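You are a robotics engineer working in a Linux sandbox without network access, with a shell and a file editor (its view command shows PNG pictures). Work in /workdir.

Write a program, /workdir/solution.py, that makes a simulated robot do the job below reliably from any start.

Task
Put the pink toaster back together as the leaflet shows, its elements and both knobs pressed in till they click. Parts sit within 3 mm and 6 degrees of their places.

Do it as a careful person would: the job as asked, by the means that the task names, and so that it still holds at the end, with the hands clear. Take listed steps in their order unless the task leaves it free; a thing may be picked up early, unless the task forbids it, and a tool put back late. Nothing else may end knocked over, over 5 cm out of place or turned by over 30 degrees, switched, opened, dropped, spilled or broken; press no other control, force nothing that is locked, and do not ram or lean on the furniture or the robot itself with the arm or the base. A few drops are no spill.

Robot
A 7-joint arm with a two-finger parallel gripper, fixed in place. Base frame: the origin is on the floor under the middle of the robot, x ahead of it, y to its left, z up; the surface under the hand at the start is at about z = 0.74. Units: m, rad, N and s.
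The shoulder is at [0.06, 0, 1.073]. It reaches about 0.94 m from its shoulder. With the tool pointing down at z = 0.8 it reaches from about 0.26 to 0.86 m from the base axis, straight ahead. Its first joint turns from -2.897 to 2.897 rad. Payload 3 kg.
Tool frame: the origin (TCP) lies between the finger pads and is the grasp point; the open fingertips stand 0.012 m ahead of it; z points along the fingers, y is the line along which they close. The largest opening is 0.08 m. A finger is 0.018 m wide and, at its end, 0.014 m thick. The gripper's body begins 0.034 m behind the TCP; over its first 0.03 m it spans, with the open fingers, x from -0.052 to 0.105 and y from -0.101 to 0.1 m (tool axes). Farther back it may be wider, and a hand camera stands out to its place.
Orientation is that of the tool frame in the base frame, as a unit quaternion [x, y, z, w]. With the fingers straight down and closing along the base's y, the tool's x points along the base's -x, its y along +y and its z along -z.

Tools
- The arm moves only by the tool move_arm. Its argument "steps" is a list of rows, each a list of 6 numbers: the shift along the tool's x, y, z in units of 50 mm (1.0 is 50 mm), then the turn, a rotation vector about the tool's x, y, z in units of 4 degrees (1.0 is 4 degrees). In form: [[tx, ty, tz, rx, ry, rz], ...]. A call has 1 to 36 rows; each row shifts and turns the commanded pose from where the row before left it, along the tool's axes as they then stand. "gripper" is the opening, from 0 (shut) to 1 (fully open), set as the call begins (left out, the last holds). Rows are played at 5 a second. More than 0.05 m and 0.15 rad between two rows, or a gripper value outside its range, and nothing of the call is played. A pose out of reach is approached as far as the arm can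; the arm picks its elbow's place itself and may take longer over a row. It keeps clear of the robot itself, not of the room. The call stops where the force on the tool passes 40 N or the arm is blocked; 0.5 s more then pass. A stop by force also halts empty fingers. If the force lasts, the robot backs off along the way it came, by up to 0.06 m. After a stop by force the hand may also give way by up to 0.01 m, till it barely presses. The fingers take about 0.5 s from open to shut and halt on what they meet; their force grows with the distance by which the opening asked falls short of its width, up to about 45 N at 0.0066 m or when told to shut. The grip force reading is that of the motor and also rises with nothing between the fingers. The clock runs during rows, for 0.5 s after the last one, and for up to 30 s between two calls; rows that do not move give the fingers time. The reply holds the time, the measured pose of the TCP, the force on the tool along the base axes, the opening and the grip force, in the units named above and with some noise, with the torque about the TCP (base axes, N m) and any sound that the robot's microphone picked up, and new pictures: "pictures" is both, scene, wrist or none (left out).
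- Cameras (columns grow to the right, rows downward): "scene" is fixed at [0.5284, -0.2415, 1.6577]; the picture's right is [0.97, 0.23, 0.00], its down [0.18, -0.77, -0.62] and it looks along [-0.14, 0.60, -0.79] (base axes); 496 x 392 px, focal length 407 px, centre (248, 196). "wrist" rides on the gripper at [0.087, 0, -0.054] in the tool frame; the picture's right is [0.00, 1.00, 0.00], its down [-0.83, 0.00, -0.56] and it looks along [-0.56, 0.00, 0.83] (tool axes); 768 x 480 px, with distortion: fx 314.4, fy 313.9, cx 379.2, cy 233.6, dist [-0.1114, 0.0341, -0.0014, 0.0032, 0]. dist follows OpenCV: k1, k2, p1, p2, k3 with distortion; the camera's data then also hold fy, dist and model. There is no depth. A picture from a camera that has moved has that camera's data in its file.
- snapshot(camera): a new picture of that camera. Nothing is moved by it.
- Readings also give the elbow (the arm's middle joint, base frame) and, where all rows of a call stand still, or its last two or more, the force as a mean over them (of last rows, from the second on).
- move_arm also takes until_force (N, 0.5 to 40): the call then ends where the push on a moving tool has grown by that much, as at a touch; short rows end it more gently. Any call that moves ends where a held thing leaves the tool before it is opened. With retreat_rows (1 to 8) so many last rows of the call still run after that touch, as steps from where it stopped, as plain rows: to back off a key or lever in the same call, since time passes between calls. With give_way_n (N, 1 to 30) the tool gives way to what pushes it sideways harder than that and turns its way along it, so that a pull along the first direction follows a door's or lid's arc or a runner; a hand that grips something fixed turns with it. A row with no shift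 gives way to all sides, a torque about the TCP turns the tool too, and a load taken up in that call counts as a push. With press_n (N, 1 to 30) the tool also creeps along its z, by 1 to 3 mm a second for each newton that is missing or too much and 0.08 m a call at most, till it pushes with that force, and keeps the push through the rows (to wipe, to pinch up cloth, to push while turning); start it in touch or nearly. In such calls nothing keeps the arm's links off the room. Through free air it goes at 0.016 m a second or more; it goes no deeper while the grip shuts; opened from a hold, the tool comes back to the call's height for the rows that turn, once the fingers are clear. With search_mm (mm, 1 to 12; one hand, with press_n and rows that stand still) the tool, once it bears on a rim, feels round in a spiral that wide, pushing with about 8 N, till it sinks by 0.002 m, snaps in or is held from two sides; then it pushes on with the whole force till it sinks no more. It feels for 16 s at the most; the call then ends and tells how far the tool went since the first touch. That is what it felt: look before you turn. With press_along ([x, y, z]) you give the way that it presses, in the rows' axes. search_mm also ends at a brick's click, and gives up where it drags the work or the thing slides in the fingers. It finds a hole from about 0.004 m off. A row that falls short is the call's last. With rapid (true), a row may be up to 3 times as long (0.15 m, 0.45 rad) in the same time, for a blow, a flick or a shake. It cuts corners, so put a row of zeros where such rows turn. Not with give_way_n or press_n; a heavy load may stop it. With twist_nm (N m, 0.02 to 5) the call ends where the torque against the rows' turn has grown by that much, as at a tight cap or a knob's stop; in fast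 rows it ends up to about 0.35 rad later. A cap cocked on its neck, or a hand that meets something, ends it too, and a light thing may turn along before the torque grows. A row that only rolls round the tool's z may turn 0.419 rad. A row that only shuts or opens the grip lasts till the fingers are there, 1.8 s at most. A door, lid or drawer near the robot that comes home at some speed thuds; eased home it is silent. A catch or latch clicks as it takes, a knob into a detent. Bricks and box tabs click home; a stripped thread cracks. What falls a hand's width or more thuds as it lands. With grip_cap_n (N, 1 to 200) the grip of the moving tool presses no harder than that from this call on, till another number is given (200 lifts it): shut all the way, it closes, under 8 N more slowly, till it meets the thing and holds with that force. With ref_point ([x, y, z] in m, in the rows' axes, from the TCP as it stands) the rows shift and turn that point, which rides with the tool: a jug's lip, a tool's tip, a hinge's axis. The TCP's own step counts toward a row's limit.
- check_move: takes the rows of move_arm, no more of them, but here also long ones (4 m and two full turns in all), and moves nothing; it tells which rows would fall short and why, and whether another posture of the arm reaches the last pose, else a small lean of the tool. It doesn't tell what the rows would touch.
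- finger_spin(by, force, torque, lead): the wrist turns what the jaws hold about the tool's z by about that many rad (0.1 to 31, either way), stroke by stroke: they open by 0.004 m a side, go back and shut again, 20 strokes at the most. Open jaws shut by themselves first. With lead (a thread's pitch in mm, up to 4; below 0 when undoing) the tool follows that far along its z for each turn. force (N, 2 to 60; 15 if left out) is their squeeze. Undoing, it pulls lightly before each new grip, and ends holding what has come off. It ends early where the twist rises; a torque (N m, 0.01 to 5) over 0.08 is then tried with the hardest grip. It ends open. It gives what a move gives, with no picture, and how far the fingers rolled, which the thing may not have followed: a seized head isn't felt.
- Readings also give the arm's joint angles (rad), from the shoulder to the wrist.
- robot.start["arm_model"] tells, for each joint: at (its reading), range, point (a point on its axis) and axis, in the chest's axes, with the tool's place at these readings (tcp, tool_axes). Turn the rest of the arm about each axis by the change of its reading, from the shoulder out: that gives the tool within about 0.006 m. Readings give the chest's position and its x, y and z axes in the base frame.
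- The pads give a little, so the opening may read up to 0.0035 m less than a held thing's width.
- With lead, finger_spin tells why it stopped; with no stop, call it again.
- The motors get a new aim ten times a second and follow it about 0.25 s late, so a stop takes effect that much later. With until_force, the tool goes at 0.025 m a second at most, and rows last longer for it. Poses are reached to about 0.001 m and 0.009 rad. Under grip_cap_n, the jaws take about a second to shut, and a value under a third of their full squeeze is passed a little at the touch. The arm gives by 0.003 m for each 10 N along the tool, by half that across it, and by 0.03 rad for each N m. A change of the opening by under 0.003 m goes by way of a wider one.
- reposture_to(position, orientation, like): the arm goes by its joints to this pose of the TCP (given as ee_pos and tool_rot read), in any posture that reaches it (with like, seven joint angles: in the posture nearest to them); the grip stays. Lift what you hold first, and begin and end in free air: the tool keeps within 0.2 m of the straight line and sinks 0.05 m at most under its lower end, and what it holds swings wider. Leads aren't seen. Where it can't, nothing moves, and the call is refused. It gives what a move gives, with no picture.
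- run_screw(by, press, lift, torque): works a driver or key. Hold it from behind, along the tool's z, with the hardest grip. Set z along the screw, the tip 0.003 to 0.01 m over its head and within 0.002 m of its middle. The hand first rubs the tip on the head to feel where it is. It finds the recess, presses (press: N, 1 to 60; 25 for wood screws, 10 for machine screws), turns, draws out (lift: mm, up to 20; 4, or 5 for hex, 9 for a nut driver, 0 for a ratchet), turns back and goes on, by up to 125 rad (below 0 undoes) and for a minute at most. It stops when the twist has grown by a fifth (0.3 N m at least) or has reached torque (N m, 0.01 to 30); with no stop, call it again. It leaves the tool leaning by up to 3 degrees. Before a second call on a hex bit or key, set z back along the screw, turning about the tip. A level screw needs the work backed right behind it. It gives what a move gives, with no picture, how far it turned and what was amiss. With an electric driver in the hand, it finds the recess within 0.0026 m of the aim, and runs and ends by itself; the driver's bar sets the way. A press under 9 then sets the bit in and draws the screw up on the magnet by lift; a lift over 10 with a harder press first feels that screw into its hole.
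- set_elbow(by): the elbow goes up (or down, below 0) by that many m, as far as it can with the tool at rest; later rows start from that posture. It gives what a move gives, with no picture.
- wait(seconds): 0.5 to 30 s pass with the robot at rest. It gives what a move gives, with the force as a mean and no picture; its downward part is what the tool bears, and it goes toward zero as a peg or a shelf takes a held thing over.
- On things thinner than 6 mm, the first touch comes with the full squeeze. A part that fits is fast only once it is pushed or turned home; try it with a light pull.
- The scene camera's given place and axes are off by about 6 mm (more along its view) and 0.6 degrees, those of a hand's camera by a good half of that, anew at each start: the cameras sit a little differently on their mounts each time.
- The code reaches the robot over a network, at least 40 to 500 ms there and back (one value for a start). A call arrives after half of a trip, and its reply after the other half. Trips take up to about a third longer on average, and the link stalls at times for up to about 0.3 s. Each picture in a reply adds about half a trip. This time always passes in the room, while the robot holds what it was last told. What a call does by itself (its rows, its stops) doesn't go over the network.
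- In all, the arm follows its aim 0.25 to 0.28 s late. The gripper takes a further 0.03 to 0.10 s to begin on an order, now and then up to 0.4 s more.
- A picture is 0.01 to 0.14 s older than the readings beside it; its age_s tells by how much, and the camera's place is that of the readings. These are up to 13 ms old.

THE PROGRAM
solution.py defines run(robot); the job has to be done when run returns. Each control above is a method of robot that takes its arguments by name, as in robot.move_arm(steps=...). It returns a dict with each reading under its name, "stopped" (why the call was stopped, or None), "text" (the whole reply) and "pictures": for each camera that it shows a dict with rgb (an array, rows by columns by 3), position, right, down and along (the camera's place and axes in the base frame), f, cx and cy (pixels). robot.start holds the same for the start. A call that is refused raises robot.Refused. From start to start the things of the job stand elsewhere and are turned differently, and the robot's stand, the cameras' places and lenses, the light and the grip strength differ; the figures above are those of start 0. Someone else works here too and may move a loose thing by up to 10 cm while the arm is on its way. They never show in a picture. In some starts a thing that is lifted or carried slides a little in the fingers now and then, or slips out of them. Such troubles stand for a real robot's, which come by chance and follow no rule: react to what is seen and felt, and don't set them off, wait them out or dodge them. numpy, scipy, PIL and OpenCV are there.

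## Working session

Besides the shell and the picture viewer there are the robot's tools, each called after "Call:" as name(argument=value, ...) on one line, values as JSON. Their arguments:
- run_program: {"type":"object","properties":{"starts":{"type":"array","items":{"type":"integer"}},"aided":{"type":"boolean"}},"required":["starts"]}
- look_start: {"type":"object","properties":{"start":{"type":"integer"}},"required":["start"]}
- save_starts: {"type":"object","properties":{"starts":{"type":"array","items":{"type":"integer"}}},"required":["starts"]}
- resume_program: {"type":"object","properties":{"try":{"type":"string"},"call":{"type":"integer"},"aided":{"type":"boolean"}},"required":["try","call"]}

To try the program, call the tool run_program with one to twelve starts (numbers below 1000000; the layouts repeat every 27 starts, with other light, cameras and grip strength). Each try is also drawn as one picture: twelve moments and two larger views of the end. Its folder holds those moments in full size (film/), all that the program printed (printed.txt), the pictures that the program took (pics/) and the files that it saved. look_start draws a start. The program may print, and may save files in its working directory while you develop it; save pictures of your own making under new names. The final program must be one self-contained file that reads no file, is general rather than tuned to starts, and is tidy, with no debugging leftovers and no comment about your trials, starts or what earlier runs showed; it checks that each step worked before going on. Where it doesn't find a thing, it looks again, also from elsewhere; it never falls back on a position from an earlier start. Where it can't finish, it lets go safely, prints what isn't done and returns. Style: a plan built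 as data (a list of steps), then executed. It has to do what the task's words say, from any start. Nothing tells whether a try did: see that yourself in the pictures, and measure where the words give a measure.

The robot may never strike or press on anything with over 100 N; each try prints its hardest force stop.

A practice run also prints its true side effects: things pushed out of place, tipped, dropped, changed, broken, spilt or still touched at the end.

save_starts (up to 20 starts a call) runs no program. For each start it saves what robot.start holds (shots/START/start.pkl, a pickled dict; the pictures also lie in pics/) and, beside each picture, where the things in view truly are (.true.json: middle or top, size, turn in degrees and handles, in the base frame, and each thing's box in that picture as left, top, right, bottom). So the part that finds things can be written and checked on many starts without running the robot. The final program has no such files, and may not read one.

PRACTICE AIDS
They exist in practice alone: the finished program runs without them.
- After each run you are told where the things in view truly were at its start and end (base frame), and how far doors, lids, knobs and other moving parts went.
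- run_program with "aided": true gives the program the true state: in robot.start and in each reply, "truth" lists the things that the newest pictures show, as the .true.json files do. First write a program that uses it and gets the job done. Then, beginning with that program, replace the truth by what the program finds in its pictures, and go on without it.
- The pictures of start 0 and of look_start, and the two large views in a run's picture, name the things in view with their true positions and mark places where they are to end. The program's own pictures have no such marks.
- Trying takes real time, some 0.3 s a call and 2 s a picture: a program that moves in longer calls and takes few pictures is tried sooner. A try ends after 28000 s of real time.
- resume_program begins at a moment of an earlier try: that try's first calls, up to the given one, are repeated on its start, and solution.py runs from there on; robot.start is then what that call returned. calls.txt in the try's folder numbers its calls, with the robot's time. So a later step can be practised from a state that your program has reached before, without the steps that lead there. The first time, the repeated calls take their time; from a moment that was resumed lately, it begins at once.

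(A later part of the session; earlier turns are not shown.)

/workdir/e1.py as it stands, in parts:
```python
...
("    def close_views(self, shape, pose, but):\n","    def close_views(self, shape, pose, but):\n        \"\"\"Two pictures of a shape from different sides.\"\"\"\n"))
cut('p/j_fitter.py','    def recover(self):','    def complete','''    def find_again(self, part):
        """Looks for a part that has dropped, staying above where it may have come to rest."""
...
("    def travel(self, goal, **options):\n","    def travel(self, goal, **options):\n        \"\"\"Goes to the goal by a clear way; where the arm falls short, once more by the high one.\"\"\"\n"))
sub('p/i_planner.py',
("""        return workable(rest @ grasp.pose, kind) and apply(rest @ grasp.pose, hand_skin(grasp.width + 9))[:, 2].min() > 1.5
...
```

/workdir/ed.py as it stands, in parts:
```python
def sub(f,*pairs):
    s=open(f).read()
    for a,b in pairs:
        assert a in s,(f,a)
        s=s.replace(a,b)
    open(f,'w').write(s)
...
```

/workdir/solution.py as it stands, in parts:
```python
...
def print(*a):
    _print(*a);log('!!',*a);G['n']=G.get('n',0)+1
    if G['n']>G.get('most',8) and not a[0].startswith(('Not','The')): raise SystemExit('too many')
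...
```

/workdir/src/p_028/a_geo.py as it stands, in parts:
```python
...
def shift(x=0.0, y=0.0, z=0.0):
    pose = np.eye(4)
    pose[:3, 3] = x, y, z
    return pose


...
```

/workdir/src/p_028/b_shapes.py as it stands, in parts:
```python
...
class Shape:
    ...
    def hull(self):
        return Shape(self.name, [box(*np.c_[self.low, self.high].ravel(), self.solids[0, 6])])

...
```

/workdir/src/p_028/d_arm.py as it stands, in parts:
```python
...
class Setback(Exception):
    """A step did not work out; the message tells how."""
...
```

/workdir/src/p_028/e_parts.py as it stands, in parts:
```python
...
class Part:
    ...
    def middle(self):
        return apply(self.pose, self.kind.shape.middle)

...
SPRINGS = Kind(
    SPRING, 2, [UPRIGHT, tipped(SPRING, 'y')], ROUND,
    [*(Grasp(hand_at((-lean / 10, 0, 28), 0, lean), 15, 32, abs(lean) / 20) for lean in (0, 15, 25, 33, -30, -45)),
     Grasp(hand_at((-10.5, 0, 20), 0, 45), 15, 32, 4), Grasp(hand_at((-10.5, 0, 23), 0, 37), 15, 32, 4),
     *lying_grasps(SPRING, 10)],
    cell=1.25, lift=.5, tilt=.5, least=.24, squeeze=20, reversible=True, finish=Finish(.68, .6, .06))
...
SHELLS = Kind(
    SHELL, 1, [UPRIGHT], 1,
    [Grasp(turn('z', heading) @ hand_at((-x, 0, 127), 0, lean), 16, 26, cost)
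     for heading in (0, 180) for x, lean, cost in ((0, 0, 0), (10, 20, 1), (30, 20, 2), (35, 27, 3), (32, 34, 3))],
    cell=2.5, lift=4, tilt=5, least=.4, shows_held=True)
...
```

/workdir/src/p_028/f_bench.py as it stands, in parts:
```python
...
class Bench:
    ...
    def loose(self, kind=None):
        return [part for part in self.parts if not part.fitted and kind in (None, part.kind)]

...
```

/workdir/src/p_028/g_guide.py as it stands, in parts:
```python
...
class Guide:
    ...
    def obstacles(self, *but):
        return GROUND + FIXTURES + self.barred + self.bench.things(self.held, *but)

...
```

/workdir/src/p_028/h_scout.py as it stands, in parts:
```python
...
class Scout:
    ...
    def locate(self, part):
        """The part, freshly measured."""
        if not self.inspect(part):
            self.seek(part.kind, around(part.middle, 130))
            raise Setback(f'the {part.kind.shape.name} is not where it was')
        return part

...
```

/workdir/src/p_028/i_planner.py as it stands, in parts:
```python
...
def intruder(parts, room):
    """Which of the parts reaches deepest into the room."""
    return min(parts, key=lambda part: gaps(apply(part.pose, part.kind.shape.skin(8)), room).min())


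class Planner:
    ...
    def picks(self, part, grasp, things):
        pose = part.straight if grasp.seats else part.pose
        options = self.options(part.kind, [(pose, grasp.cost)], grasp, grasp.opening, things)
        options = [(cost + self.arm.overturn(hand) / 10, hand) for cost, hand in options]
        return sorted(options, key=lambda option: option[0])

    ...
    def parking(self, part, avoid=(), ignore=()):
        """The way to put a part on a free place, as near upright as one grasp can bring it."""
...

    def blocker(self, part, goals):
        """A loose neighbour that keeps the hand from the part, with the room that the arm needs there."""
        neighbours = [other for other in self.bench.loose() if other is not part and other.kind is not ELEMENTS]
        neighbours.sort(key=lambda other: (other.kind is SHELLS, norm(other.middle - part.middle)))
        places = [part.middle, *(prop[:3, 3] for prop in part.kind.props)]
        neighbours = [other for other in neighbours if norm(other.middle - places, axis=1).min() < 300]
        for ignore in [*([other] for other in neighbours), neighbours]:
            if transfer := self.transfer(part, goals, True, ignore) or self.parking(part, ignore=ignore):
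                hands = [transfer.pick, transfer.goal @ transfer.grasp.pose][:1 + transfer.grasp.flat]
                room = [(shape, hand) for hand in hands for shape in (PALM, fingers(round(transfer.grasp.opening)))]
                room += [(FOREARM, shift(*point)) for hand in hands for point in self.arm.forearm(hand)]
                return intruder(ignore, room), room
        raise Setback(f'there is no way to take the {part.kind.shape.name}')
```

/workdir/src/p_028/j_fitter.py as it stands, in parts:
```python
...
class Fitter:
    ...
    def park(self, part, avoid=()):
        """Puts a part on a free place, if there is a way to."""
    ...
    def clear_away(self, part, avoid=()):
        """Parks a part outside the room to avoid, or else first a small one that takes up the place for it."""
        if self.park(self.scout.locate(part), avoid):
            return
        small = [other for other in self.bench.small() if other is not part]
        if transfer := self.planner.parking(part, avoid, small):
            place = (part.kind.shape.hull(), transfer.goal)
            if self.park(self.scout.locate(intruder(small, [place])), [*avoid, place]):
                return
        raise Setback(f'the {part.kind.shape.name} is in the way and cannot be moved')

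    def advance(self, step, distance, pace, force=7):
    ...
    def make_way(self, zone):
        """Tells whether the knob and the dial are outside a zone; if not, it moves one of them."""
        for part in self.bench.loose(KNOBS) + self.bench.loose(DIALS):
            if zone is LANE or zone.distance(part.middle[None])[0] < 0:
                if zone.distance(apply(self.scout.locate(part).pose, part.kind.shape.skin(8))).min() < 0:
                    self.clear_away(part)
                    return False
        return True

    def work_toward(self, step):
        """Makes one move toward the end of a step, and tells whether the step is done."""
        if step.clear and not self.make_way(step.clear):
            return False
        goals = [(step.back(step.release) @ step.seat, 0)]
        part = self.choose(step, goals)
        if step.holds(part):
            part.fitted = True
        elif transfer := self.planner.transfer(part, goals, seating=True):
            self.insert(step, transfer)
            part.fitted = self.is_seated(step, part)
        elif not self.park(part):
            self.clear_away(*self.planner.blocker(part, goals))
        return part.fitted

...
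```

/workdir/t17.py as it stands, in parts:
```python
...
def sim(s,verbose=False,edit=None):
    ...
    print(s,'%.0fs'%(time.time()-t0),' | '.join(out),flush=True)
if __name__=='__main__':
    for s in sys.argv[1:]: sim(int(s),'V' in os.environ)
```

View /workdir/runs/029_start552/film.png

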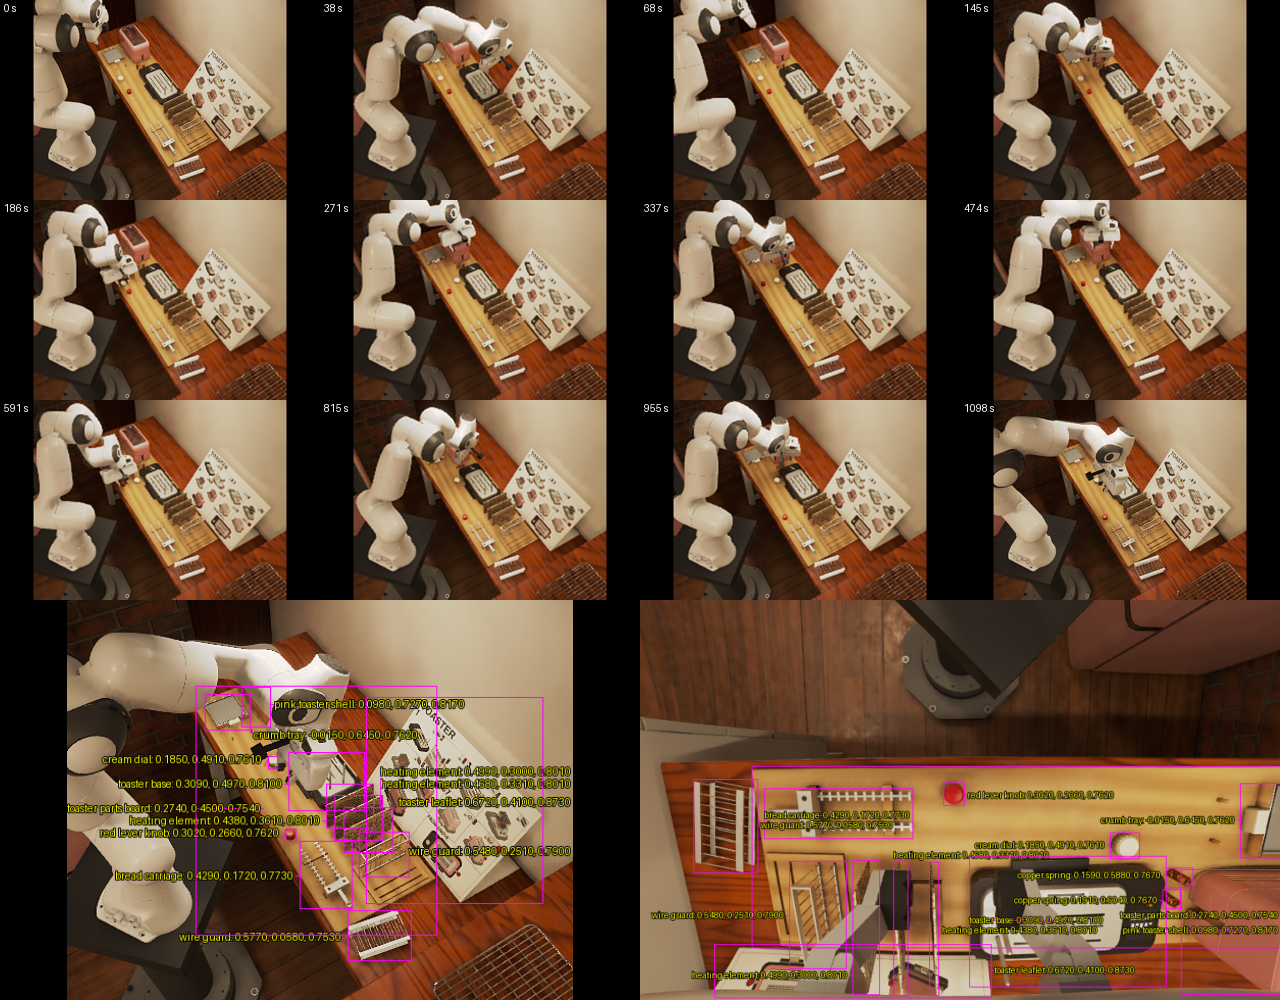

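```bash
cd /workdir && export OMP_NUM_THREADS=1; V=1 python t17.py 12 2>&1 | cut -c1-900; sed -n 42p runs/029_start552/log.txt | cut -c200-400; ls -d runs/*start{12,39,66,93,120,147,174,201,228,255,282,309,336,363,390,417,444,471,498,525} 2>/dev/null; sed -n 1,140p p/b_shapes.py
```

```text
12 36s back spring [-170  -52   28] h102 l25>[103  23  92] h225 l25 c8,1 | front spring [-158  -15   28] h184 l15>[102 -20  92] h255 l15 c1,1 | carriage [ 352 -170   28] h90 l0>[102 -18  92] h90 l0 c2,0 | back guard [355 -13  73] h90 l0>[ 16  33 103] h180 l0 c0,0 | PARK guard [ 500 -129   17] h80 l0>[ 120 -175   29] h0 l0 | PARK guard [ 100 -175   29] h180 l-45>[  92 -161   82] h300 l45 | PARK guard [ 131 -157   82] h30 l-45>[ 100 -165   74] h0 l45 | front guard [ 120 -177   73] h180 l0>[ 16 -33 103] h180 l0 c1,0 | middle element [190 -27  92] h90 l0>[ 26   0 123] h180 l0 c0,4 | back element [232 -13  92] h90 l0>[ 12  42 123] h180 l0 c0,2 | front element [276 -13  92] h90 l0>[ 12 -42 123] h180 l0 c0,2 | shell [-312    6  127] h180 l0>[ 24   0 157] h180 l0 c0,0 | PARK knob [ -35 -173   19] h185 l-25>[-240   -5   19] h195 l-25 | crumb tray [-274 -132   17] h180 l0>[  23 -118   26] h90 l0 c
10] | dial [-142 -173 10] | spring [-158 -14 15] | spring [-169 -48 15]
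runs/018_start363
runs/019_start363
runs/025_start498


# ------------------------------------------------------------------ shapes
# A solid is a row (x0, x1, y0, y1, z0, z1, radius of its upright edges).
# An edge sample is a row (point, direction, radius, polarity). With a radius it lies on the
# outline of a rod; polarity 1 says that the left side is the brighter, seen from above.

def box(x0, x1, y0, y1, z0, z1, radius=0.0):
    return x0, x1, y0, y1, z0, z1, radius


def post(x, y, radius, z0, z1):
    return box(x - radius, x + radius, y - radius, y + radius, z0, z1, radius)


def line(a, b, polarity=0, radius=0.0, spacing=4.0):
    a, b = np.array(a, float), np.array(b, float)
    count = max(1, round(norm(b - a) / spacing))
    return [(*(a + (b - a) * (i + .5) / count), *unit(b - a), radius, polarity) for i in range(count)]


def rod(a, b, radius, spacing=4.0):
    return line(a, b, 0, radius, spacing) + line(b, a, 0, radius, spacing)


def loop(x0, x1, y0, y1, z, polarity=0, radius=0.0, spacing=4.0):
    """A level rectangle with rounded corners; polarity 1 is bright inside."""
    samples = []
    centres = [(x1 - radius, y0 + radius), (x1 - radius, y1 - radius),
               (x0 + radius, y1 - radius), (x0 + radius, y0 + radius)]
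    pieces = round(radius * np.pi / 2 / spacing)
    for k, (x, y) in enumerate(centres):
        for i in range(pieces):
            a = np.pi / 2 * (k - 1 + (i + .5) / pieces)
            samples.append((x + radius * np.cos(a), y + radius * np.sin(a), z, -np.sin(a), np.cos(a), 0, 0, polarity))
        out = radius * np.array([np.cos(np.pi / 2 * k), np.sin(np.pi / 2 * k)])
        a, b = centres[k] + out, centres[(k + 1) % 4] + out
        if norm(b - a) > 1:
            samples += line((*a, z), (*b, z), polarity, spacing=min(spacing, norm(b - a) / 2))
    return samples


def ring(x, y, z, radius, polarity=0):
    return loop(x - radius, x + radius, y - radius, y + radius, z, polarity, radius, min(2.5, radius / 2))


def box_edges(x0, x1, y0, y1, z0, z1, radius=0.0):
    corners = list(itertools.product((x0, x1), (y0, y1), (z0, z1)))
    edges = [(a, b) for a, b in itertools.combinations(corners, 2) if np.count_nonzero(np.subtract(a, b)) == 1]
    return [sample for a, b in edges if norm(np.subtract(a, b)) > 5 for sample in line(a, b)]


def corners_of(solid):
    """The corners of a solid, with its rounded edges as chamfers."""
    x0, x1, y0, y1, z0, z1, radius = solid
    cut = .6 * radius
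    return np.array([*itertools.product((x0, x1), (y0 + cut, y1 - cut), (z0, z1)),
                     *itertools.product((x0 + cut, x1 - cut), (y0, y1), (z0, z1))])


class Shape:
    """Solids for clearance and hiding, sharp edges for fitting, rough ones for searching.

    The edges of a plain shape only show where they are its outline.
    """

    def __init__(self, name, solids, edges=(), rough=(), plain=False):
        self.name, self.plain = name, plain
        self.solids = np.array(solids, float)
        self.edges = np.array(edges, float).reshape(-1, 8)
        self.all_edges = np.array([*edges, *rough], float).reshape(-1, 8)
        self.low, self.high = self.solids[:, 0:6:2].min(0), self.solids[:, 1:6:2].max(0)
        self.middle, self.size = (self.low + self.high) / 2, self.high - self.low

    def distance(self, points):
        """From each point to the nearest solid; below zero inside."""
        bounds, radius = self.solids[:, :6].T[..., None], self.solids[:, 6:]
        x, y, z = (np.maximum(bounds[2 * i] - points[:, i], points[:, i] - bounds[2 * i + 1]) for i in range(3))
        x, y = x + radius, y + radius
        side = np.hypot(np.maximum(x, 0), np.maximum(y, 0)) + np.minimum(np.maximum(x, y), 0) - radius
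        return (np.hypot(np.maximum(side, 0), np.maximum(z, 0)) + np.minimum(np.maximum(side, z), 0)).min(0)

    @lru_cache(maxsize=None)
    def hull(self):
        return Shape(self.name, [box(*np.c_[self.low, self.high].ravel(), self.solids[0, 6])])

    @lru_cache(maxsize=None)
    def skin(self, spacing):
        """Points all over the surface."""
        points = []
        for solid in self.solids:
            low, high, radius = solid[0:6:2], solid[1:6:2], solid[6]
            axes = [np.linspace(a, b, int(np.ceil((b - a) / spacing)) + 1) for a, b in zip(low, high)]
            grid = np.array(list(itertools.product(*axes)))
            core = grid[:, :2].clip(low[:2] + radius, high[:2] - radius)
            grid[:, :2] = core + unit(grid[:, :2] - core) * norm(grid[:, :2] - core, axis=1)[:, None].clip(0, radius)
            points.append(grid[self.distance(grid) > -.5])
        return np.vstack(points)

    def backs(self, points, eye):
        """Which of the points the eye sees against the shape itself."""
        beyond = points[:, None] + unit(points - eye)[:, None] * np.arange(0, 30, 2)[:, None]
        return (self.distance(beyond.reshape(-1, 3)).reshape(len(points), -1) < 0).any(1)

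    def hides(self, points, eye):
        """Which of the points a solid hides from the eye."""
        inset = .3 + .3 * self.solids[:, 6:] * (1, 1, 0)
        ray, enter, leave = eye - points + 1e-6, 0, 1
        for i in range(3):
            a, b = ((self.solids[:, 2 * i + k] + sign * inset[:, i])[:, None] for k, sign in ((0, 1), (1, -1)))
            a, b = (a - points[:, i]) / ray[:, i], (b - points[:, i]) / ray[:, i]
            enter, leave = np.maximum(enter, np.minimum(a, b)), np.minimum(leave, np.maximum(a, b))
        return (enter < leave).any(0)


BOARD_HEIGHT = 752.0
TABLE_Z, BASE_Z, PLATE_Z = -12.0, 30.0, 38.0
ROD_X, ROD_Y, ROD_TOP = 101.5, 21.0, 116.0
SHAFT = (-110.6, -21.8)

BASE = Shape(
    'base',
    [box(-138, 138, -67.5, 67.5, 0, BASE_Z, 24), box(-76.5, 123.5, -53, 53, BASE_Z, PLATE_Z, 18),
     box(-32, 79, -81, -65, 0, 7), post(*SHAFT, 3, BASE_Z, 41),
     *(post(ROD_X, y, 3, PLATE_Z, ROD_TOP) for y in (-ROD_Y, ROD_Y))],
    [*(s for y in (-33, -9, 9, 33) for s in loop(-47, 78.3, y - 1.95, y + 1.95, PLATE_Z, -1)),
     *(s for y in (-42, 0, 42) for s in loop(-13.5, 37, y - 1.85, y + 1.85, PLATE_Z, -1)),
     *(s for y in (-ROD_Y, ROD_Y) for s in rod((ROD_X, y, 42), (ROD_X, y, 112), 3))],
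    loop(-137.5, 137.5, -67, 67, 28, -1, 24) + loop(-76, 123, -52.5, 52.5, 37, 1, 18))

SPRING = Shape('spring', [post(0, 0, 7.5, 0, 30)],
               ring(0, 0, 1, 7.4) + ring(0, 0, 29, 7.4) + rod((0, 0, 1), (0, 0, 29), 7.2, 2.5))

KNOB = Shape('knob', [post(0, 0, 13, 0, 17), post(0, 0, 10.5, 17, 20)],
             ring(0, 0, 0, 13) + ring(0, 0, 0, 3.5) + ring(0, 0, 17, 13) + ring(0, 0, 20, 10.3)
             + rod((0, 0, 0), (0, 0, 17), 13, 2.5))

DIAL = Shape('dial', [post(0, 0, 16.6, 0, 15), post(0, 0, 14.2, 15, 18)],
             ring(0, 0, 0, 16.6) + ring(0, 0, 15, 16.6) + ring(0, 0, 18, 14.2) + rod((0, 0, 0), (0, 0, 15), 16.6, 2.5),
             plain=True)
```

```bash
cd /workdir && cat ed.py && grep -n "clear_away\|blocker" d/*.py t17.py p/*.py | cut -c1-170 && python - <<'E'
from ed import *
sub('p/i_planner.py',
('''    def blocker(self, part, goals):
        """A loose neighbour that keeps the hand from the part, with the room that the arm needs there."""
''','''    def squatter(self, part, avoid):
        """A small part that takes up the place where this one could be parked, with the room to keep it out of."""
        small = [other for other in self.bench.small() if other is not part]
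        transfer = self.parking(part, avoid, small)
        if not transfer or not self.picks(part, transfer.grasp, self.guide.obstacles(part)):
            return None
        place = (part.kind.shape.hull(), transfer.goal)
        return intruder(small, [place]), [*avoid, place]

    def blockers(self, part, goals):
        """The loose neighbours that keep the hand from the part, each with the room that the arm needs there."""
'''),
('''                return intruder(ignore, room), room
        raise Setback(f'there is no way to take the {part.kind.shape.name}')
''','''                yield intruder(ignore, room), room
'''))
sub('p/j_fitter.py',
('''        """Parks a part outside the room to avoid, or else first a small one that takes up the place for it."""
        if self.park(self.scout.locate(part), avoid):
            return
        small = [other for other in self.bench.small() if other is not part]
        if transfer := self.planner.parking(part, avoid, small):
            place = (part.kind.shape.hull(), transfer.goal)
            if self.park(self.scout.locate(intruder(small, [place])), [*avoid, place]):
                return
        raise Setback(f'the {part.kind.shape.name} is in the way and cannot be moved')
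''','''        """Parks a part outside the room to avoid, or else a small one that takes up the place for it, if it can."""
        if self.park(self.scout.locate(part), avoid):
            return True
        other, room = self.planner.squatter(part, avoid) or (None, None)
        return bool(other) and self.park(self.scout.locate(other), room)
'''),
('''                    self.clear_away(part)
                    return False
''','''                    if self.clear_away(part):
                        return False
                    raise Setback(f'the {part.kind.shape.name} is in the way and cannot be moved')
'''),
('''        elif not self.park(part):
            self.clear_away(*self.planner.blocker(part, goals))
''','''        elif not self.park(part) and not any(self.clear_away(*other) for other in self.planner.blockers(part, goals)):
            raise Setback(f'there is no way to take the {step.kind.shape.name}')
'''))
E
cat > t49.py <<'E'
"offline planning on shaken layouts: t49.py seed layouts"
from t17 import *
def shake(seed,amp=1.5):
    def edit(f):
        r=np.random.default_rng(seed)
        for p in f.bench.parts:
            p.pose=shift(*r.uniform(-amp,amp,2))@p.pose
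    return edit
def like552(f):
    S=sorted(f.bench.loose(SPRINGS),key=lambda p:p.middle[1]);S[0].pose=shift(-169,-48);S[1].pose=shift(-158,-15)
    f.bench.loose(SHELLS)[0].pose=shift(-310.5,6)
if __name__=='__main__':
    if sys.argv[1]=='552': sim(12,False,like552)
    else:
        for s in sys.argv[2:]: sim(int(s),False,shake(int(sys.argv[1])*100+int(s)))
E
head -12 fitdim.py dv.py; ./build.sh d/spy.py; export OMP_NUM_THREADS=1; python t49.py 552 | cut -c1-900
```

```text
def sub(f,*pairs):
    s=open(f).read()
    for a,b in pairs:
        assert a in s,(f,a)
        s=s.replace(a,b)
    open(f,'w').write(s)
def cut(f,a,b,new):
    s=open(f).read();i=s.index(a);j=s.index(b,i) if b else len(s);open(f,'w').write(s[:i]+new+s[j:])
p/i_planner.py:136:    def blocker(self, part, goals):
p/j_fitter.py:112:    def clear_away(self, part, avoid=()):
p/j_fitter.py:221:                    self.clear_away(part)
p/j_fitter.py:237:            self.clear_away(*self.planner.blocker(part, goals))
==> fitdim.py <==
"coordinate search of shape dimensions"
from dv import *
def fitdims(make,dims,sets,fr=(3,3,3,2,2,2),steps=(1,.5,.25),fixed=()):
    dims=dict(dims)
    def ev(d,upd=False):
        sh=make(**d);t=0
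        for s in sets:
            P,q=refine(sh,s[0],s[1],fr,(1.5,1),s[2] if len(s)>2 else ());t+=q
            if upd: s[1]=P
        return t/len(sets)
    ev(dims,True);best=ev(dims,True);print('start',round(best,3))
    for st in steps:

==> dv.py <==
"dev helpers; loads the program's parts"
import glob,pickle,json,time,sys,os
for f in sorted(glob.glob('/workdir/p/*.py')): exec(compile(open(f).read(),f,'exec'))
from vw import L,grid,zoom
import tab
np.set_printoptions(suppress=True,linewidth=200,precision=2)
def rgb(view): return (np.exp(view.image)-20).clip(0,255).astype(np.uint8)
def overlay(view,items,k=2,box=None,flip=True,size=None,window=1.):
    "items: (shape,pose); green = matched samples, red = not"
    im=rgb(view)*(.6+.4*view.usable[...,None]);im=im.astype(np.uint8)
    if box is None:
        if size:
12 71s PARK shell [-310    6  127] h180 l0>[-340    5  127] h180 l0 | PARK guard [ 500 -129   17] h80 l0>[ 120 -175   29] h0 l0 | PARK guard [ 100 -175   29] h180 l-45>[  92 -161   82] h300 l45 | PARK guard [ 131 -157   82] h30 l-45>[ 100 -165   74] h0 l45 | PARK knob [ -35 -173   19] h185 l-25>[-240   -5   19] h195 l-25
```

```bash
cd /workdir && export OMP_NUM_THREADS=1; (timeout 570 python t49.py 1 0 1 2 3 4 5 6 7 8 9 10 11 12 13 > sh1a.txt 2>&1 & timeout 570 python t49.py 1 14 15 16 17 18 19 20 21 22 23 24 25 26 > sh1b.txt 2>&1; wait); cat sh1a.txt sh1b.txt | awk '{n=gsub(/PARK/,"PARK"); f=""; if (match($0,/(FAIL|LOOP|HIGH|Error).*/)) f=substr($0,RSTART,100); print $1,$2,"parks",n,f}'
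```

```text
0 37s parks 3 
1 72s parks 7 
2 7s parks 0 
3 18s parks 2 
4 25s parks 3 
5 25s parks 1 
6 19s parks 1 
7 13s parks 2 
8 24s parks 4 
9 9s parks 1 
10 9s parks 1 
11 7s parks 0 
12 27s parks 4 
13 18s parks 3 
14 48s parks 3 
15 12s parks 1 
16 12s parks 1 
17 39s parks 1 
18 15s parks 2 
19 10s parks 1 
20 25s parks 3 
21 27s parks 1 
22 25s parks 3 
23 27s parks 2 
24 6s parks 0 
25 29s parks 1 
26 50s parks 5 
```

```bash
cd /workdir && cat p/h_scout.py p/d_arm.py
```

```text
# ------------------------------------------------------------ finding parts

BASE_VIEWS = [(15, 0, 250, 90, 85), (-130, 20, 225, 90, 65), (160, 20, 225, 90, 65),
              (15, 0, 260, 40, 35), (0, -90, 225, 180, 72), (0, 50, 225, 195, 52)]


class Scout:
    """Keeps the bench up to date from pictures."""

    def __init__(self, guide):
        self.guide, self.arm, self.bench = guide, guide.arm, guide.bench

    def sight_base(self):
        """The base's rough pose from the scene camera, with the arm moved out of the way if need be."""
        picture = self.arm.robot.start['pictures']['scene']
        for aside in ((330, 0), (250, -250), (250, 250), None):
            view = View(picture, camera_pose(picture))
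            guesses = search(BASE, [view], shift(z=BOARD_HEIGHT), (-400, 1000, -700, 900), 360, 3.5, 5, barred=())
            pose, score = best(refine(BASE, [view], guess, (20, 20, 3, 1, 1, 5), (4, 3, 3)) for guess in guesses)
            if score > .38:
                return shift(*pose[:2, 3], BOARD_HEIGHT) @ turn('z', yaw_of(pose))
            if aside:
                above = shift(z=max(0, 1100 - self.arm.aim[2, 3])) @ self.arm.aim
                self.arm.move(above, *self.arm.sweep(above, hand_at((*aside, 1100), 0)), rest=2)
                picture = self.arm.robot.snapshot(camera='scene')['pictures']['scene']
        raise Setback('the base is not to be seen')

    def find_base(self):
        """Makes the base's frame the working frame, and learns how the hand camera sits."""
        self.arm.work_in(self.sight_base())
        views, poses, guess = [], [], UPRIGHT
        for x, y, distance, heading, elevation in BASE_VIEWS:
            goal = self.arm.facing(apply(guess, (x, y, PLATE_Z)), distance, heading, elevation)
            if not self.guide.reaches(goal):
                continue
            self.guide.travel(goal, opening=80)
            view = self.arm.look()
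            guesses = search(BASE, [view], UPRIGHT, around(guess[:2, 3], 60), keep=2)
            pose, score = best(refine(BASE, [view], pose, (10, 10, 10, 1, 1, 2)) for pose in guesses)
            if score > .5:
                views, poses, guess = views + [view], poses + [pose], shift(*pose[:2, 3])
        if len(views) < 3:
            raise Setback('the base is not where the scene camera shows it')
        base, self.arm.mount, _ = calibrate(views, poses)
        base = shift(*base[:3, 3]) @ turn('z', yaw_of(base))
        self.arm.work_in(self.arm.frame @ base)
        for view in views:
            view.pose = inv(base) @ view.pose
        return views

    def sightlines(self, points, view):
        """Which of the points a view shows well."""
        eye = view.pose[:3, 3]
        steep = unit(eye - points)[:, 2] > .6
        near = norm(eye - points, axis=1) < 420
        return view.sees(points) & steep & near & ~hidden(points, eye, self.bench.things())

    def cover(self, views, area, height, times):
        """Takes pictures till all of the area that is in reach has been seen so many times at that height."""
        points = np.array(list(itertools.product(np.arange(*area[:2], 25), np.arange(*area[2:], 25), [height])))
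        points = points[norm((points - self.arm.shoulder)[:, :2], axis=1) < 900]
        points = points[TABLE.distance(points * (1, 1, 0)) < 15]
        points = points[gaps(points, [(ROOM, UPRIGHT), *self.bench.things()]).min(0) > 6]
        wanted = times - sum(self.sightlines(points, view) for view in views) + np.zeros(len(points))
        for _ in range(14):
            open_points = points[wanted > 0]
            near = norm(open_points[:, None] - open_points, axis=2) < 90
            if near.sum(1).max(initial=0) < 3:
                break
            worth = near.sum(1) - norm(open_points - self.arm.aim[:3, 3], axis=1) / 25
            group = open_points[near[worth.argmax()]]
            earlier = [view for view in views if self.sightlines(group, view).mean() > .5]
            new = self.guide.view(group, 280 - height / 2, earlier, floor=170)
            seen = self.sightlines(points, new[0]) if new else np.zeros(len(points), bool)
            if not (seen & (wanted > 0)).any():
                wanted[(points[:, None] == group).all(2).any(1)] = 0
            views += new
            wanted -= seen

    def survey(self, area=WHOLE_TABLE, views=(), kinds=KINDS):
        """Looks over an area for whatever is missing, then again wherever it could still be hidden."""
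        views = list(views)
        self.cover(views, area, 5, 2)
        for again in (False, True):
            for kind in kinds:
                if self.bench.missing(kind) and again:
                    self.cover(views, area, kind.shape.high[2] * .8 - 12, 3)
                if self.bench.missing(kind):
                    by_rest = self.bench.sightings(kind, views, area, 3 + 2 * kind.count)
                    self.collect(kind, [sum(by_rest, [])] if kind.finish else by_rest, self.bench.has_room)
        return views

    def collect(self, kind, groups, plausible):
        """Adds the missing parts of a kind from groups of sightings; doubtful ones get a closer look."""
        doubtful = []
        for sightings in groups:
            for pose, score in sorted(sightings, key=lambda fit: -fit[1]):
                if score < kind.least + .07:
                    doubtful.append((pose, score))
                elif self.bench.missing(kind) and plausible(kind, pose):
                    self.bench.parts.append(Part(kind, pose))
            if not self.bench.missing(kind):
                return
        for pose, score in sorted(doubtful, key=lambda fit: -fit[1])[:3]:
            if self.bench.missing(kind) and score > kind.least - .1 and plausible(kind, pose):
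                self.bench.parts.append(Part(kind, pose))
                self.inspect(self.bench.parts[-1])

    def close_views(self, shape, pose, but, face=(0, 0, 0)):
        """Two pictures of a shape from different sides."""
        views = []
        for _ in range(2):
            views += self.guide.view(apply(pose, shape.skin(30)), 150 + .55 * norm(shape.size), views, but, face=face)
        return views

    def inspect(self, part):
        """Measures a loose part from close by; it is struck off the bench if it is not there."""
        kind, views = part.kind, self.close_views(part.kind.shape, part.pose, [part])
        pose, score = self.bench.measure(part, views)
        if score > kind.least and is_astray(kind, pose):
            part.pose = pose
            pose, score = self.bench.measure(part, views + self.close_views(kind.shape, pose, [part], pose[:3, 1]))
        if score > kind.least:
            part.pose = pose
        else:
            self.bench.parts.remove(part)
        return score > kind.least

    def seek(self, kind, area):
        """Looks for a missing part in the area, on the ground and on top of other things, then everywhere."""
        missing = self.bench.missing(kind)
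        for area in dict.fromkeys((area, WHOLE_TABLE)):
            if self.bench.missing(kind) == missing:
                views = self.survey(area, kinds=[kind])
            if self.bench.missing(kind) == missing:
                self.cover(views, area, 50, 3)
                self.collect(kind, [self.bench.fallen(kind, views, area)], self.bench.bears)

    def follow_base(self, *but):
        """Measures the toaster again, and moves the working frame along if it has been pushed."""
        fitted = [(part.kind.shape, part.pose) for part in self.bench.parts if part.fitted and not part.kind.finish]
        views, fits = self.close_views(BASE, UPRIGHT, [part for part in self.bench.parts if part.fitted]), []
        for shape, pose in [(BASE, UPRIGHT), *fitted]:
            others = [thing for thing in self.bench.things() if thing[1] is not pose]
            found, score = refine(shape, views, pose, (6, 6, .1, .01, .01, 3), (6, 4, 3, 2, 1.5, 1, 1), others)
            fits.append((found @ inv(pose), score))
        moved, score = best(fits)
        if score > .45 and norm(apply(moved, BASE.skin(60)) - BASE.skin(60), axis=1).max() > 2:
            self.arm.work_in(self.arm.frame @ moved)
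            for part in self.bench.loose():
                part.pose = part.pose if part in but else inv(moved) @ part.pose

    def locate(self, part):
        """The part, freshly measured."""
        if not self.inspect(part):
            self.seek(part.kind, around(part.middle, 130))
            raise Setback(f'the {part.kind.shape.name} is not where it was')
        return part

    def recheck(self, point):
        """Measures again the tall loose parts near a point, which may have been moved."""
        for part in self.bench.loose(SHELLS) + self.bench.loose(GUARDS):
            if norm((part.middle - point)[:2]) < 250 and not self.inspect(part):
                self.seek(part.kind, around(part.middle, 130))

    def confirms(self, part, views=()):
        """Whether the views, or else new ones from close by, show the part where it is thought to be."""
        shape, shows = part.kind.shape, self.bench.shows
        return shows(part, views) or shows(part, self.close_views(shape, part.pose, [part]))

    def verify(self, part):
        """Makes sure from where the hand is, or else from elsewhere, that the part has not been moved."""
        if not self.bench.shows(part, [self.arm.look()]):
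            before, here = part.middle, self.arm.aim
            if norm(self.locate(part).middle - before) > 2.5:
                raise Setback(f'the {part.kind.shape.name} has been moved')
            self.guide.travel(here)


# ------------------------------------------------------------------ moving

SHOULDER = (60, 0, 1073)
WRIST_MIDDLE = 45
UPPER_ARM, LOWER_ARM, FOREARM_RADIUS = 326.6, 392.8, 58
FELL_SHORT = 'it does not reach that far'


class Setback(Exception):
    """A step did not work out; the message tells how."""


class OutOfReach(Setback):
    """The arm did not get as far as it was told to."""


def poses_between(poses, step, turn_step):
    """Evenly spaced poses that lead through the given ones in straight lines."""
    between = [poses[0]]
    for start, end in pairs(poses):
        way = untwist(inv(start) @ end)
        count = int(max(1, np.ceil(norm(way[:3]) / step), np.ceil(np.degrees(norm(way[3:])) / turn_step)))
        between += [start @ twist(way * (i + 1) / count) for i in range(count)]
    return between


def rows_between(poses, step, turn_step):
    poses = poses_between(poses, step, turn_step)
    units = np.r_[[50] * 3, np.radians([4] * 3)]
    return [(untwist(inv(start) @ end) / units).tolist() for start, end in pairs(poses)]


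class Arm:
    """The robot's controls, in the working frame. The aim is the commanded pose."""

    def __init__(self, robot):
        self.robot, self.reply = robot, robot.start
        self.frame, self.mount, self.shoulder = np.eye(4), np.eye(4), np.array(SHOULDER, float)
        self.aim = self.pose
        self.lens = inv(self.pose) @ camera_pose(robot.start['pictures']['wrist'])
        self.heard = ''

    @property
    def pose(self):
        pose = shift(*np.multiply(self.reply['ee_pos'], 1e3))
        pose[:3, :3] = Rotation.from_quat(self.reply['tool_rot']).as_matrix()
        return inv(self.frame) @ pose

    @property
    def opening(self):
        return self.reply['gripper_width'] * 1e3

    @property
    def force(self):
        return np.array(self.reply.get('mean force', self.reply['contact_force'])) @ self.frame[:3, :3]

    def work_in(self, frame):
        self.aim = inv(frame) @ self.frame @ self.aim
        self.frame, self.shoulder = frame, apply(inv(frame), SHOULDER)

    def move(self, *poses, step=40, turn_step=7.5, rest=0, opening=None, **options):
        """Goes through the poses and tells why it stopped short, if it did."""
        rows = rows_between([self.aim, *poses], step, turn_step) + [[0] * 6] * rest
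        if opening is not None:
            options['gripper'] = float(np.clip(opening / 80, 0, 1))
        for first in range(0, len(rows), 36):
            self.reply = self.robot.move_arm(steps=rows[first:first + 36], **options)
            self.heard += self.reply.get('heard', '')
            if self.reply['stopped'] or 'press_n' in options:
                self.aim = self.pose
                return self.reply['stopped']
        self.aim = poses[-1] if poses else self.aim
        error = untwist(inv(self.aim) @ self.pose)
        if norm(error[:3]) > 12 or norm(error[3:]) > .08:
            self.aim = self.pose
            return FELL_SHORT
        if norm(self.force) < 2:
            self.aim = self.aim @ twist(.3 * error)
        return None

    def grip(self, opening, **options):
        self.move(rest=3, opening=opening, **options)

    def reaches(self, *poses):
        rows = rows_between([self.aim, *poses], 1000, 90)
        return not self.robot.check_move(steps=rows).get('would fall short')

    def look(self):
        picture = self.robot.snapshot(camera='wrist')['pictures']['wrist']
        view = View(picture, inv(self.frame) @ camera_pose(picture) @ self.mount)
        return view.without([(fingers(round(self.opening)), self.pose)], 7)

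    def wrist(self, pose):
        return apply(pose, (*88 * unit(apply(inv(pose), self.shoulder)[:2]), -207))

    def forearm(self, pose):
        """Points along the middle of the forearm, from the wrist on, as low as it may come."""
        wrist = self.wrist(pose)
        return wrist + np.arange(0, 310, 50)[:, None] * unit(self.shoulder - wrist)

    def bend(self, pose):
        """How far the tool is bent down from the line of the forearm, with the elbow up."""
        reach = self.wrist(pose) - self.shoulder
        stretch = norm(reach)
        inner = np.arccos(np.clip((LOWER_ARM ** 2 + stretch ** 2 - UPPER_ARM ** 2) / (2 * LOWER_ARM * stretch), -1, 1))
        tool = np.arctan2(-pose[2, 2], pose[:2, 2] @ unit(reach[:2]))
        return np.degrees(tool - inner + np.arcsin(reach[2] / stretch)) - 12

    def lift_elbow(self):
        """Brings the elbow back up if it has sunk to one side."""
        elbow = apply(inv(self.frame), np.multiply(self.reply['elbow'], 1e3))
        across = unit(np.cross(self.wrist(self.pose) - self.shoulder, (0, 0, 1)))
        if abs((elbow - self.shoulder) @ across) > 60 and self.bend(self.pose) > 15:
            self.reply = self.robot.set_elbow(by=.3)

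    def is_wound(self):
        """Whether the upper arm or the forearm has rolled over."""
        return np.abs(self.reply['joint angles'])[[2, 4]].max() > 1.7

    def unwind(self):
        """Brings the tool, which points down with the camera outward, back to where it is with the elbow up."""
        x, y, _ = self.reply['ee_pos']
        self.reply = self.robot.reposture_to(position=self.reply['ee_pos'], orientation=self.reply['tool_rot'],
                                             like=[float(np.arctan2(y, x)), 0, 0, 2, 0, 1.1, 0])
        self.aim = self.pose

    def drawn_in(self, pose):
        """The pose, moved toward the shoulder as far as it takes to bring it within easy reach."""
        reach = self.wrist(pose) - self.shoulder
        excess = norm(reach[:2]) - np.sqrt(max(0, 700 ** 2 - reach[2] ** 2))
        return shift(*-max(0, excess) * unit(reach[:2])) @ pose

    def bearing(self, pose):
        """The direction from the shoulder to the tool."""
        return np.degrees(np.arctan2(*(pose[:3, 3] - self.shoulder)[1::-1]))

    def heading(self, pose):
        """Where the camera faces, counted so that the wrist's stop lies at both ends of the scale."""
        middle = self.bearing(pose) + WRIST_MIDDLE
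        return middle + wrap(np.degrees(np.arctan2(-pose[0, 1], pose[1, 1])) - middle)

    def swing(self, pose):
        """How far the heading is from the middle of the wrist's range."""
        return self.heading(pose) - self.bearing(pose) - WRIST_MIDDLE

    def overturn(self, pose):
        """How far the elbow has to swing aside, roughly, to keep the last joint off its stop."""
        aside = pose[:3, 2] @ unit(np.cross((0, 0, 1), self.wrist(pose) - self.shoulder))
        roll = np.degrees(np.arctan2(np.degrees(np.arcsin(aside)), max(20, self.bend(pose))))
        return max(0, abs(self.swing(pose) + roll) - 155)

    def strain(self, pose, least_bend=-20):
        """How near a pose takes the arm to the end of its reach or the wrist to one of its stops."""
        stretch, bend, swing = norm(self.wrist(pose) - self.shoulder), self.bend(pose), abs(self.swing(pose))
        if not 212 < stretch < 714 or swing > 175 or bend < least_bend:
            return np.inf
        reach = max(0, stretch - 640, 4 * (240 - stretch)) / 25
        return reach + max(0, 20 - bend) / 6 + max(0, swing - 125) / 15 + swing / 300

    def sweep(self, start, end):
        """Poses from start to end that turn the wrist the way it can go."""
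        def posture(pose):
            bearing, heading = self.bearing(pose), self.heading(pose)
            tilt = untwist(turn('z', -bearing) @ pose @ inv(hand_at((0, 0, 0), heading - bearing)))[3:]
            return np.r_[bearing, heading - bearing, pose[:3, 3], tilt]

        first, last = posture(start), posture(end)
        return [shift(*p[2:5]) @ turn('z', p[0]) @ twist((0, 0, 0, *p[5:])) @ hand_at((0, 0, 0), p[1])
                for p in np.linspace(first, last, 2 + int(abs(last - first)[:2].max() // 45))[1:]]

    def facing(self, target, distance, heading, elevation):
        """The tool pose from which the camera looks down at the target."""
        pose = hand_at((0, 0, 0), heading, 56 - elevation)
        camera = pose @ self.lens
        return shift(*(target - camera[:3, 3] - distance * camera[:3, 2])) @ pose
```

```bash
cd /workdir && cat build.sh && ./build.sh && cp -r p src/p_030 && awk 'length>120' solution.py | wc -l; wc -l solution.py; grep -nE "truth|open\(|pickle|imwrite|start [0-9]|TODO|debug|trial|layout" solution.py; grep -n "print(" solution.py; cat p/a_geo.py; sed -n 140,261p p/b_shapes.py
```

```text
#!/bin/sh
cd /workdir; cat p/*.py "$@" > solution.py
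0
1996 solution.py
1945:                print(f'{step.label}: {setback}')
1994:        print(f'Stopped: {trouble}')
1996:    print('Not done: ' + ', '.join(step.label for step in to_do) if to_do else 'The toaster is together.')
"""Puts the pink toaster together in the order of its leaflet.

Lengths are in mm and angles in degrees. Once the toaster's base is found, all
poses are 4 x 4 matrices in its frame: x toward the lever, y toward the back,
z up from the board that it stands on.
"""
import copy
import itertools
from dataclasses import dataclass, replace
from functools import lru_cache

import cv2
import numpy as np
from numpy.linalg import inv, norm
from scipy import fft
from scipy.spatial.transform import Rotation


# ---------------------------------------------------------------- geometry

def shift(x=0.0, y=0.0, z=0.0):
    pose = np.eye(4)
    pose[:3, 3] = x, y, z
    return pose


def turn(axis, degrees):
    pose = np.eye(4)
    pose[:3, :3] = Rotation.from_euler(axis, degrees, degrees=True).as_matrix()
    return pose


def twist(six):
    """The pose for a shift and a rotation vector in radians."""
    pose = shift(*six[:3])
    pose[:3, :3] = Rotation.from_rotvec(six[3:]).as_matrix()
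    return pose


def untwist(pose):
    return np.r_[pose[:3, 3], Rotation.from_matrix(pose[:3, :3]).as_rotvec()]


def apply(pose, points):
    return np.asarray(points, float) @ pose[:3, :3].T + pose[:3, 3]


def unit(vectors):
    return vectors / (norm(vectors, axis=-1, keepdims=True) + 1e-9)


def angle(a, b):
    return np.degrees(np.arccos(np.clip(unit(np.asarray(a, float)) @ unit(np.asarray(b, float)), -1, 1)))


def wrap(degrees):
    return (degrees + 180) % 360 - 180


def yaw_of(pose):
    return np.degrees(np.arctan2(pose[1, 0], pose[0, 0]))


def around(point, reach):
    return point[0] - reach, point[0] + reach, point[1] - reach, point[1] + reach


def pairs(items):
    return zip(items, items[1:])


def spins(count):
    return [turn('z', 360 * i / count) for i in range(count)]


def hand_at(point, heading, lean=0.0):
    """A tool pose. The camera faces the heading; a lean tips the fingers that way."""
    return shift(*point) @ turn('z', heading) @ turn('y', 180 - lean)
             plain=True)

CARRIAGE = Shape(
    'carriage',
    [box(-10, 10, -31, 31, 0, 20), box(10, 62, -4.5, 4.5, 8, 14), post(55, 0, 3, 14, 26),
     box(-138, -10, -27, -15, 1.5, 4.7), box(-138, -10, 15, 27, 1.5, 4.7)],
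    [*box_edges(-10, 10, -31, 31, 0, 20), *box_edges(10, 62, -4.5, 4.5, 8, 14),
     *ring(0, -ROD_Y, 20, 3.75, -1), *ring(0, ROD_Y, 20, 3.75, -1),
     *(s for y in (-ROD_Y, ROD_Y) for x in np.arange(-136, -12, 12.)
       for s in loop(x - 2, x + 2, y - 6, y + 6, 4.75, spacing=8))])

GUARD_FRAME = [box(-61.7, 61.7, -13.25, -10.75, 67.5, 76), box(-61.7, 61.7, 10.75, 13.25, 67.5, 76),
               box(-61.7, -59.2, -10.75, 10.75, 67.5, 76), box(59.2, 61.7, -10.75, 10.75, 67.5, 76),
               box(-61, 61, -13.2, -10.8, 0, 10.5), box(-61, 61, 10.8, 13.2, 0, 10.5)]
GUARD_WIRES = list(itertools.product(np.linspace(-60.3, 60.3, 9), (-12, 12)))
GUARD = Shape(
    'guard', GUARD_FRAME + [post(x, y, .8, 10.5, 67.5) for x, y in GUARD_WIRES],
    [*(s for solid in GUARD_FRAME for s in box_edges(*solid)),
     *(s for x, y in GUARD_WIRES for s in rod((x, y, 14), (x, y, 65), .8, 10))])

ELEMENT = Shape(
    'element', [box(-70, 70, -1.5, 1.5, 15, 99), box(-24, 24, -1.5, 1.5, 0, 15)],
    [*loop(-69.7, 69.7, -1.5, 1.5, 99.3, 1),
     *(s for k, y in itertools.product((-1, 1), (-1.5, 1.5))
       for a, b in (((69.7, 99), (69.7, 15)), ((24, 15), (24, 0)), ((24, 0), (0, 0)))
       for s in line((k * a[0], y, a[1]), (k * b[0], y, b[1]))),
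     *(s for z, face, k in itertools.product(np.linspace(22.8, 78.8, 9), (-1, 1), (-1, 1))
       for s in line(*((x * k * face, 1.3 * face, z + 1.3 * k) for x in (68, -68)), 1, spacing=17))])

SHELL = Shape(
    'shell', [box(-105, 105, -57.5, 57.5, 0, 118, 25), box(-98, 98, -50, 50, 118, 130, 20)],
    [*loop(-76.05, 60.25, -34, -8, 130), *loop(-76.05, 60.25, 8, 34, 130), *loop(-89.7, 89.7, -42, 42, 130, 0, 15),
     *(s for x in (-76.05, 60.25) for y in (-33, 9) for s in line((x, y, 130), (x, y + 24, 130), spacing=2)),
     *(s for x in (-89.7, 89.7) for s in line((x, -27, 130), (x, 27, 130), spacing=1.5))],
    loop(-105, 105, -57.5, 57.5, 0, 0, 25))

TRAY = Shape(
    'tray', [box(-51, 51, 0, 109.5, 0, 5.5), box(-51, -48, 0, 105, 0, 12), box(48, 51, 0, 105, 0, 12),
             box(-48, 48, 106.5, 109.5, 0, 12), box(-54, 54, -2.75, 0, 0, 20), box(-18, 18, -19.5, -2.75, 3, 18)],
    [*(s for x in (-51, -48, 48, 51) for s in line((x, 0, 12), (x, 105, 12))),
     *(s for y in (106.5, 109.5) for s in line((-48, y, 12), (48, y, 12))),
     *loop(-48, 48, 0, 106.5, 5.5), *box_edges(-54, 54, -2.75, 0, 0, 20), *loop(-18, 18, -19.5, -2.75, 18, 1, 3)])

BOARD = Shape('board', [box(-432, 450, -208, 80, TABLE_Z, 0)])
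TABLE = Shape('table', [box(-580, 607, -219, 290, -60, TABLE_Z)])
HOLDERS = Shape('holders', [
    box(320, 436, -86, 62, 0, 5), box(176, 292, -46, 22, 0, 12), box(248, 262, -186, -118, 0, 9),
    box(343, 364, -186, -118, 0, 8), box(-45, 125, 66, 82, 0, 18)])
PEGS = Shape('pegs', [post(-227, -162, 4, 0, 16), post(-227, -102, 4, 0, 16)])
ROOM = Shape('room', [
    box(612, 1200, -310, 290, -750, 175), box(-1200, 1200, 295, 400, -750, 1200),
    box(-1200, -215, -1300, -480, -750, 820),
    *(box(108, 531, 93 + 20 * i, 290, TABLE_Z, 23 + 33 * i) for i in range(8))])
LANE = Shape('lane', [box(-42, 89, -345, -68, 0, 40)])
BEHIND = Shape('behind', [box(-160, 260, 60, 300, TABLE_Z, 40)])
FOREARM = Shape('forearm', [box(-58, 58, -58, 58, -58, 58, 58)])

PALM = Shape('palm', [
    box(-18, 18, -102, 102, -50, -34), box(-24, 24, -102, 102, -70, -50), box(-32, 32, -102, 102, -126, -70),
    box(-52, -24, -20, 20, -85, -45), box(70, 97, -14, 14, -75, -48), box(80, 107, -14, 14, -90, -62),
    box(32, 90, -14, 14, -126, -75), post(0, 0, 46, -150, -100), post(0, 0, 60, -280, -150)])


@lru_cache(maxsize=None)
def fingers(opening):
    half = opening / 2
    one = [box(-9, 9, half, half + 14.5, -9, 12.4), box(-9.5, 9.5, half + 3, half + 21, -19, -9),
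           box(-11, 11, half + 3, half + 27, -40, -19)]
    return Shape('fingers', one + [box(x0, x1, -y1, -y0, z0, z1) for x0, x1, y0, y1, z0, z1, _ in one])


def hand_skin(opening, spacing=5):
    return np.vstack([fingers(round(opening)).skin(spacing), PALM.skin(2 * spacing)])


def gaps(points, things, most=30.0):
    """How near each point comes to each thing, which is a shape with its pose."""
    table = np.full((len(things), len(points)), float(most))
    for row, (shape, pose) in zip(table, things):
        local = (points - pose[:3, 3]) @ pose[:3, :3]
        near = np.logical_and.reduce([abs(local[:, i] - shape.middle[i]) < shape.size[i] / 2 + most for i in range(3)])
        if near.any():
            row[near] = np.minimum(shape.distance(local[near]), most)
    return table


def hidden(points, eye, things):
    """Which of the points the things hide from the eye."""
    covered = np.zeros(len(points), bool)
    for shape, pose in things:
        covered |= shape.hides(apply(inv(pose), points), apply(inv(pose), eye))
    return covered


class Relief:
    """Maps of the table: how high the uppermost thing is, how high any is close by, and how far off the nearest is.

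    What hangs above the ceiling is left out.
    """
    CORNER, CELL, SIZE = np.array([-720, -420]), 3, np.array([480, 260])

    def __init__(self, things, ceiling=np.inf):
        self.heights = np.full(self.SIZE[::-1], -BOARD_HEIGHT, np.float32)
        solids = [apply(pose, corners_of(solid)) for shape, pose in things for solid in shape.solids]
        for corners in sorted(solids, key=lambda corners: corners[:, 2].max()):
            if corners[:, 2].min() < ceiling:
                cv2.fillConvexPoly(self.heights, cv2.convexHull(self.cells(corners)), corners[:, 2].max())
        self.close_by = cv2.dilate(self.heights, cv2.getStructuringElement(cv2.MORPH_ELLIPSE, (11, 11)))
        self.room = self.CELL * cv2.distanceTransform((self.heights < 1).astype(np.uint8), cv2.DIST_L2, 5)

    def cells(self, points):
        return np.rint((points[:, :2] - self.CORNER) / self.CELL).clip(0, self.SIZE - 1).astype(np.int32)

    def at(self, points):
        """The index of the points into the maps."""
        return tuple(self.cells(points).T[::-1])

    def levels(self, area):
        """The heights of the surfaces in an area that a small part could stay on."""
        (x0, y0), (x1, y1) = self.cells(np.reshape(area, (2, 2)).T)
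        heights, counts = np.unique(self.heights[y0:y1, x0:x1].round(), return_counts=True)
        return heights[(counts > 40) & (abs(heights) < 170)].tolist()
```

```bash
cd /workdir && python - <<'E'
import ast,re
src=open('solution.py').read();t=ast.parse(src)
names=set()
for n in ast.walk(t):
    if isinstance(n,(ast.FunctionDef,ast.ClassDef)): names.add(n.name)
for n in t.body:
    if isinstance(n,ast.Assign):
        for x in ast.walk(n.targets[0]):
            if isinstance(x,ast.Name): names.add(x.id)
    if isinstance(n,(ast.Import,ast.ImportFrom)):
        names|={a.asname or a.name for a in n.names}
print([n for n in names if len(re.findall(r'\b'+n+r'\b',src))<2])
for f in ast.walk(t):
    if isinstance(f,ast.FunctionDef):
        body=ast.get_source_segment(src,f)
        for a in f.args.args+f.args.kwonlyargs:
            if a.arg!='self' and len(re.findall(r'\b'+a.arg+r'\b',body))<2: print('unused arg',f.name,a.arg)
        st={x.id for x in ast.walk(f) if isinstance(x,ast.Name) and isinstance(x.ctx,ast.Store)};ld={x.id for x in ast.walk(f) if isinstance(x,ast.Name) and isinstance(x.ctx,ast.Load)}
        if st-ld-{'_'}: print('unused local',f.name,st-ld-{'_'})
E
```

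```text
['run']
unused arg box_edges radius
```

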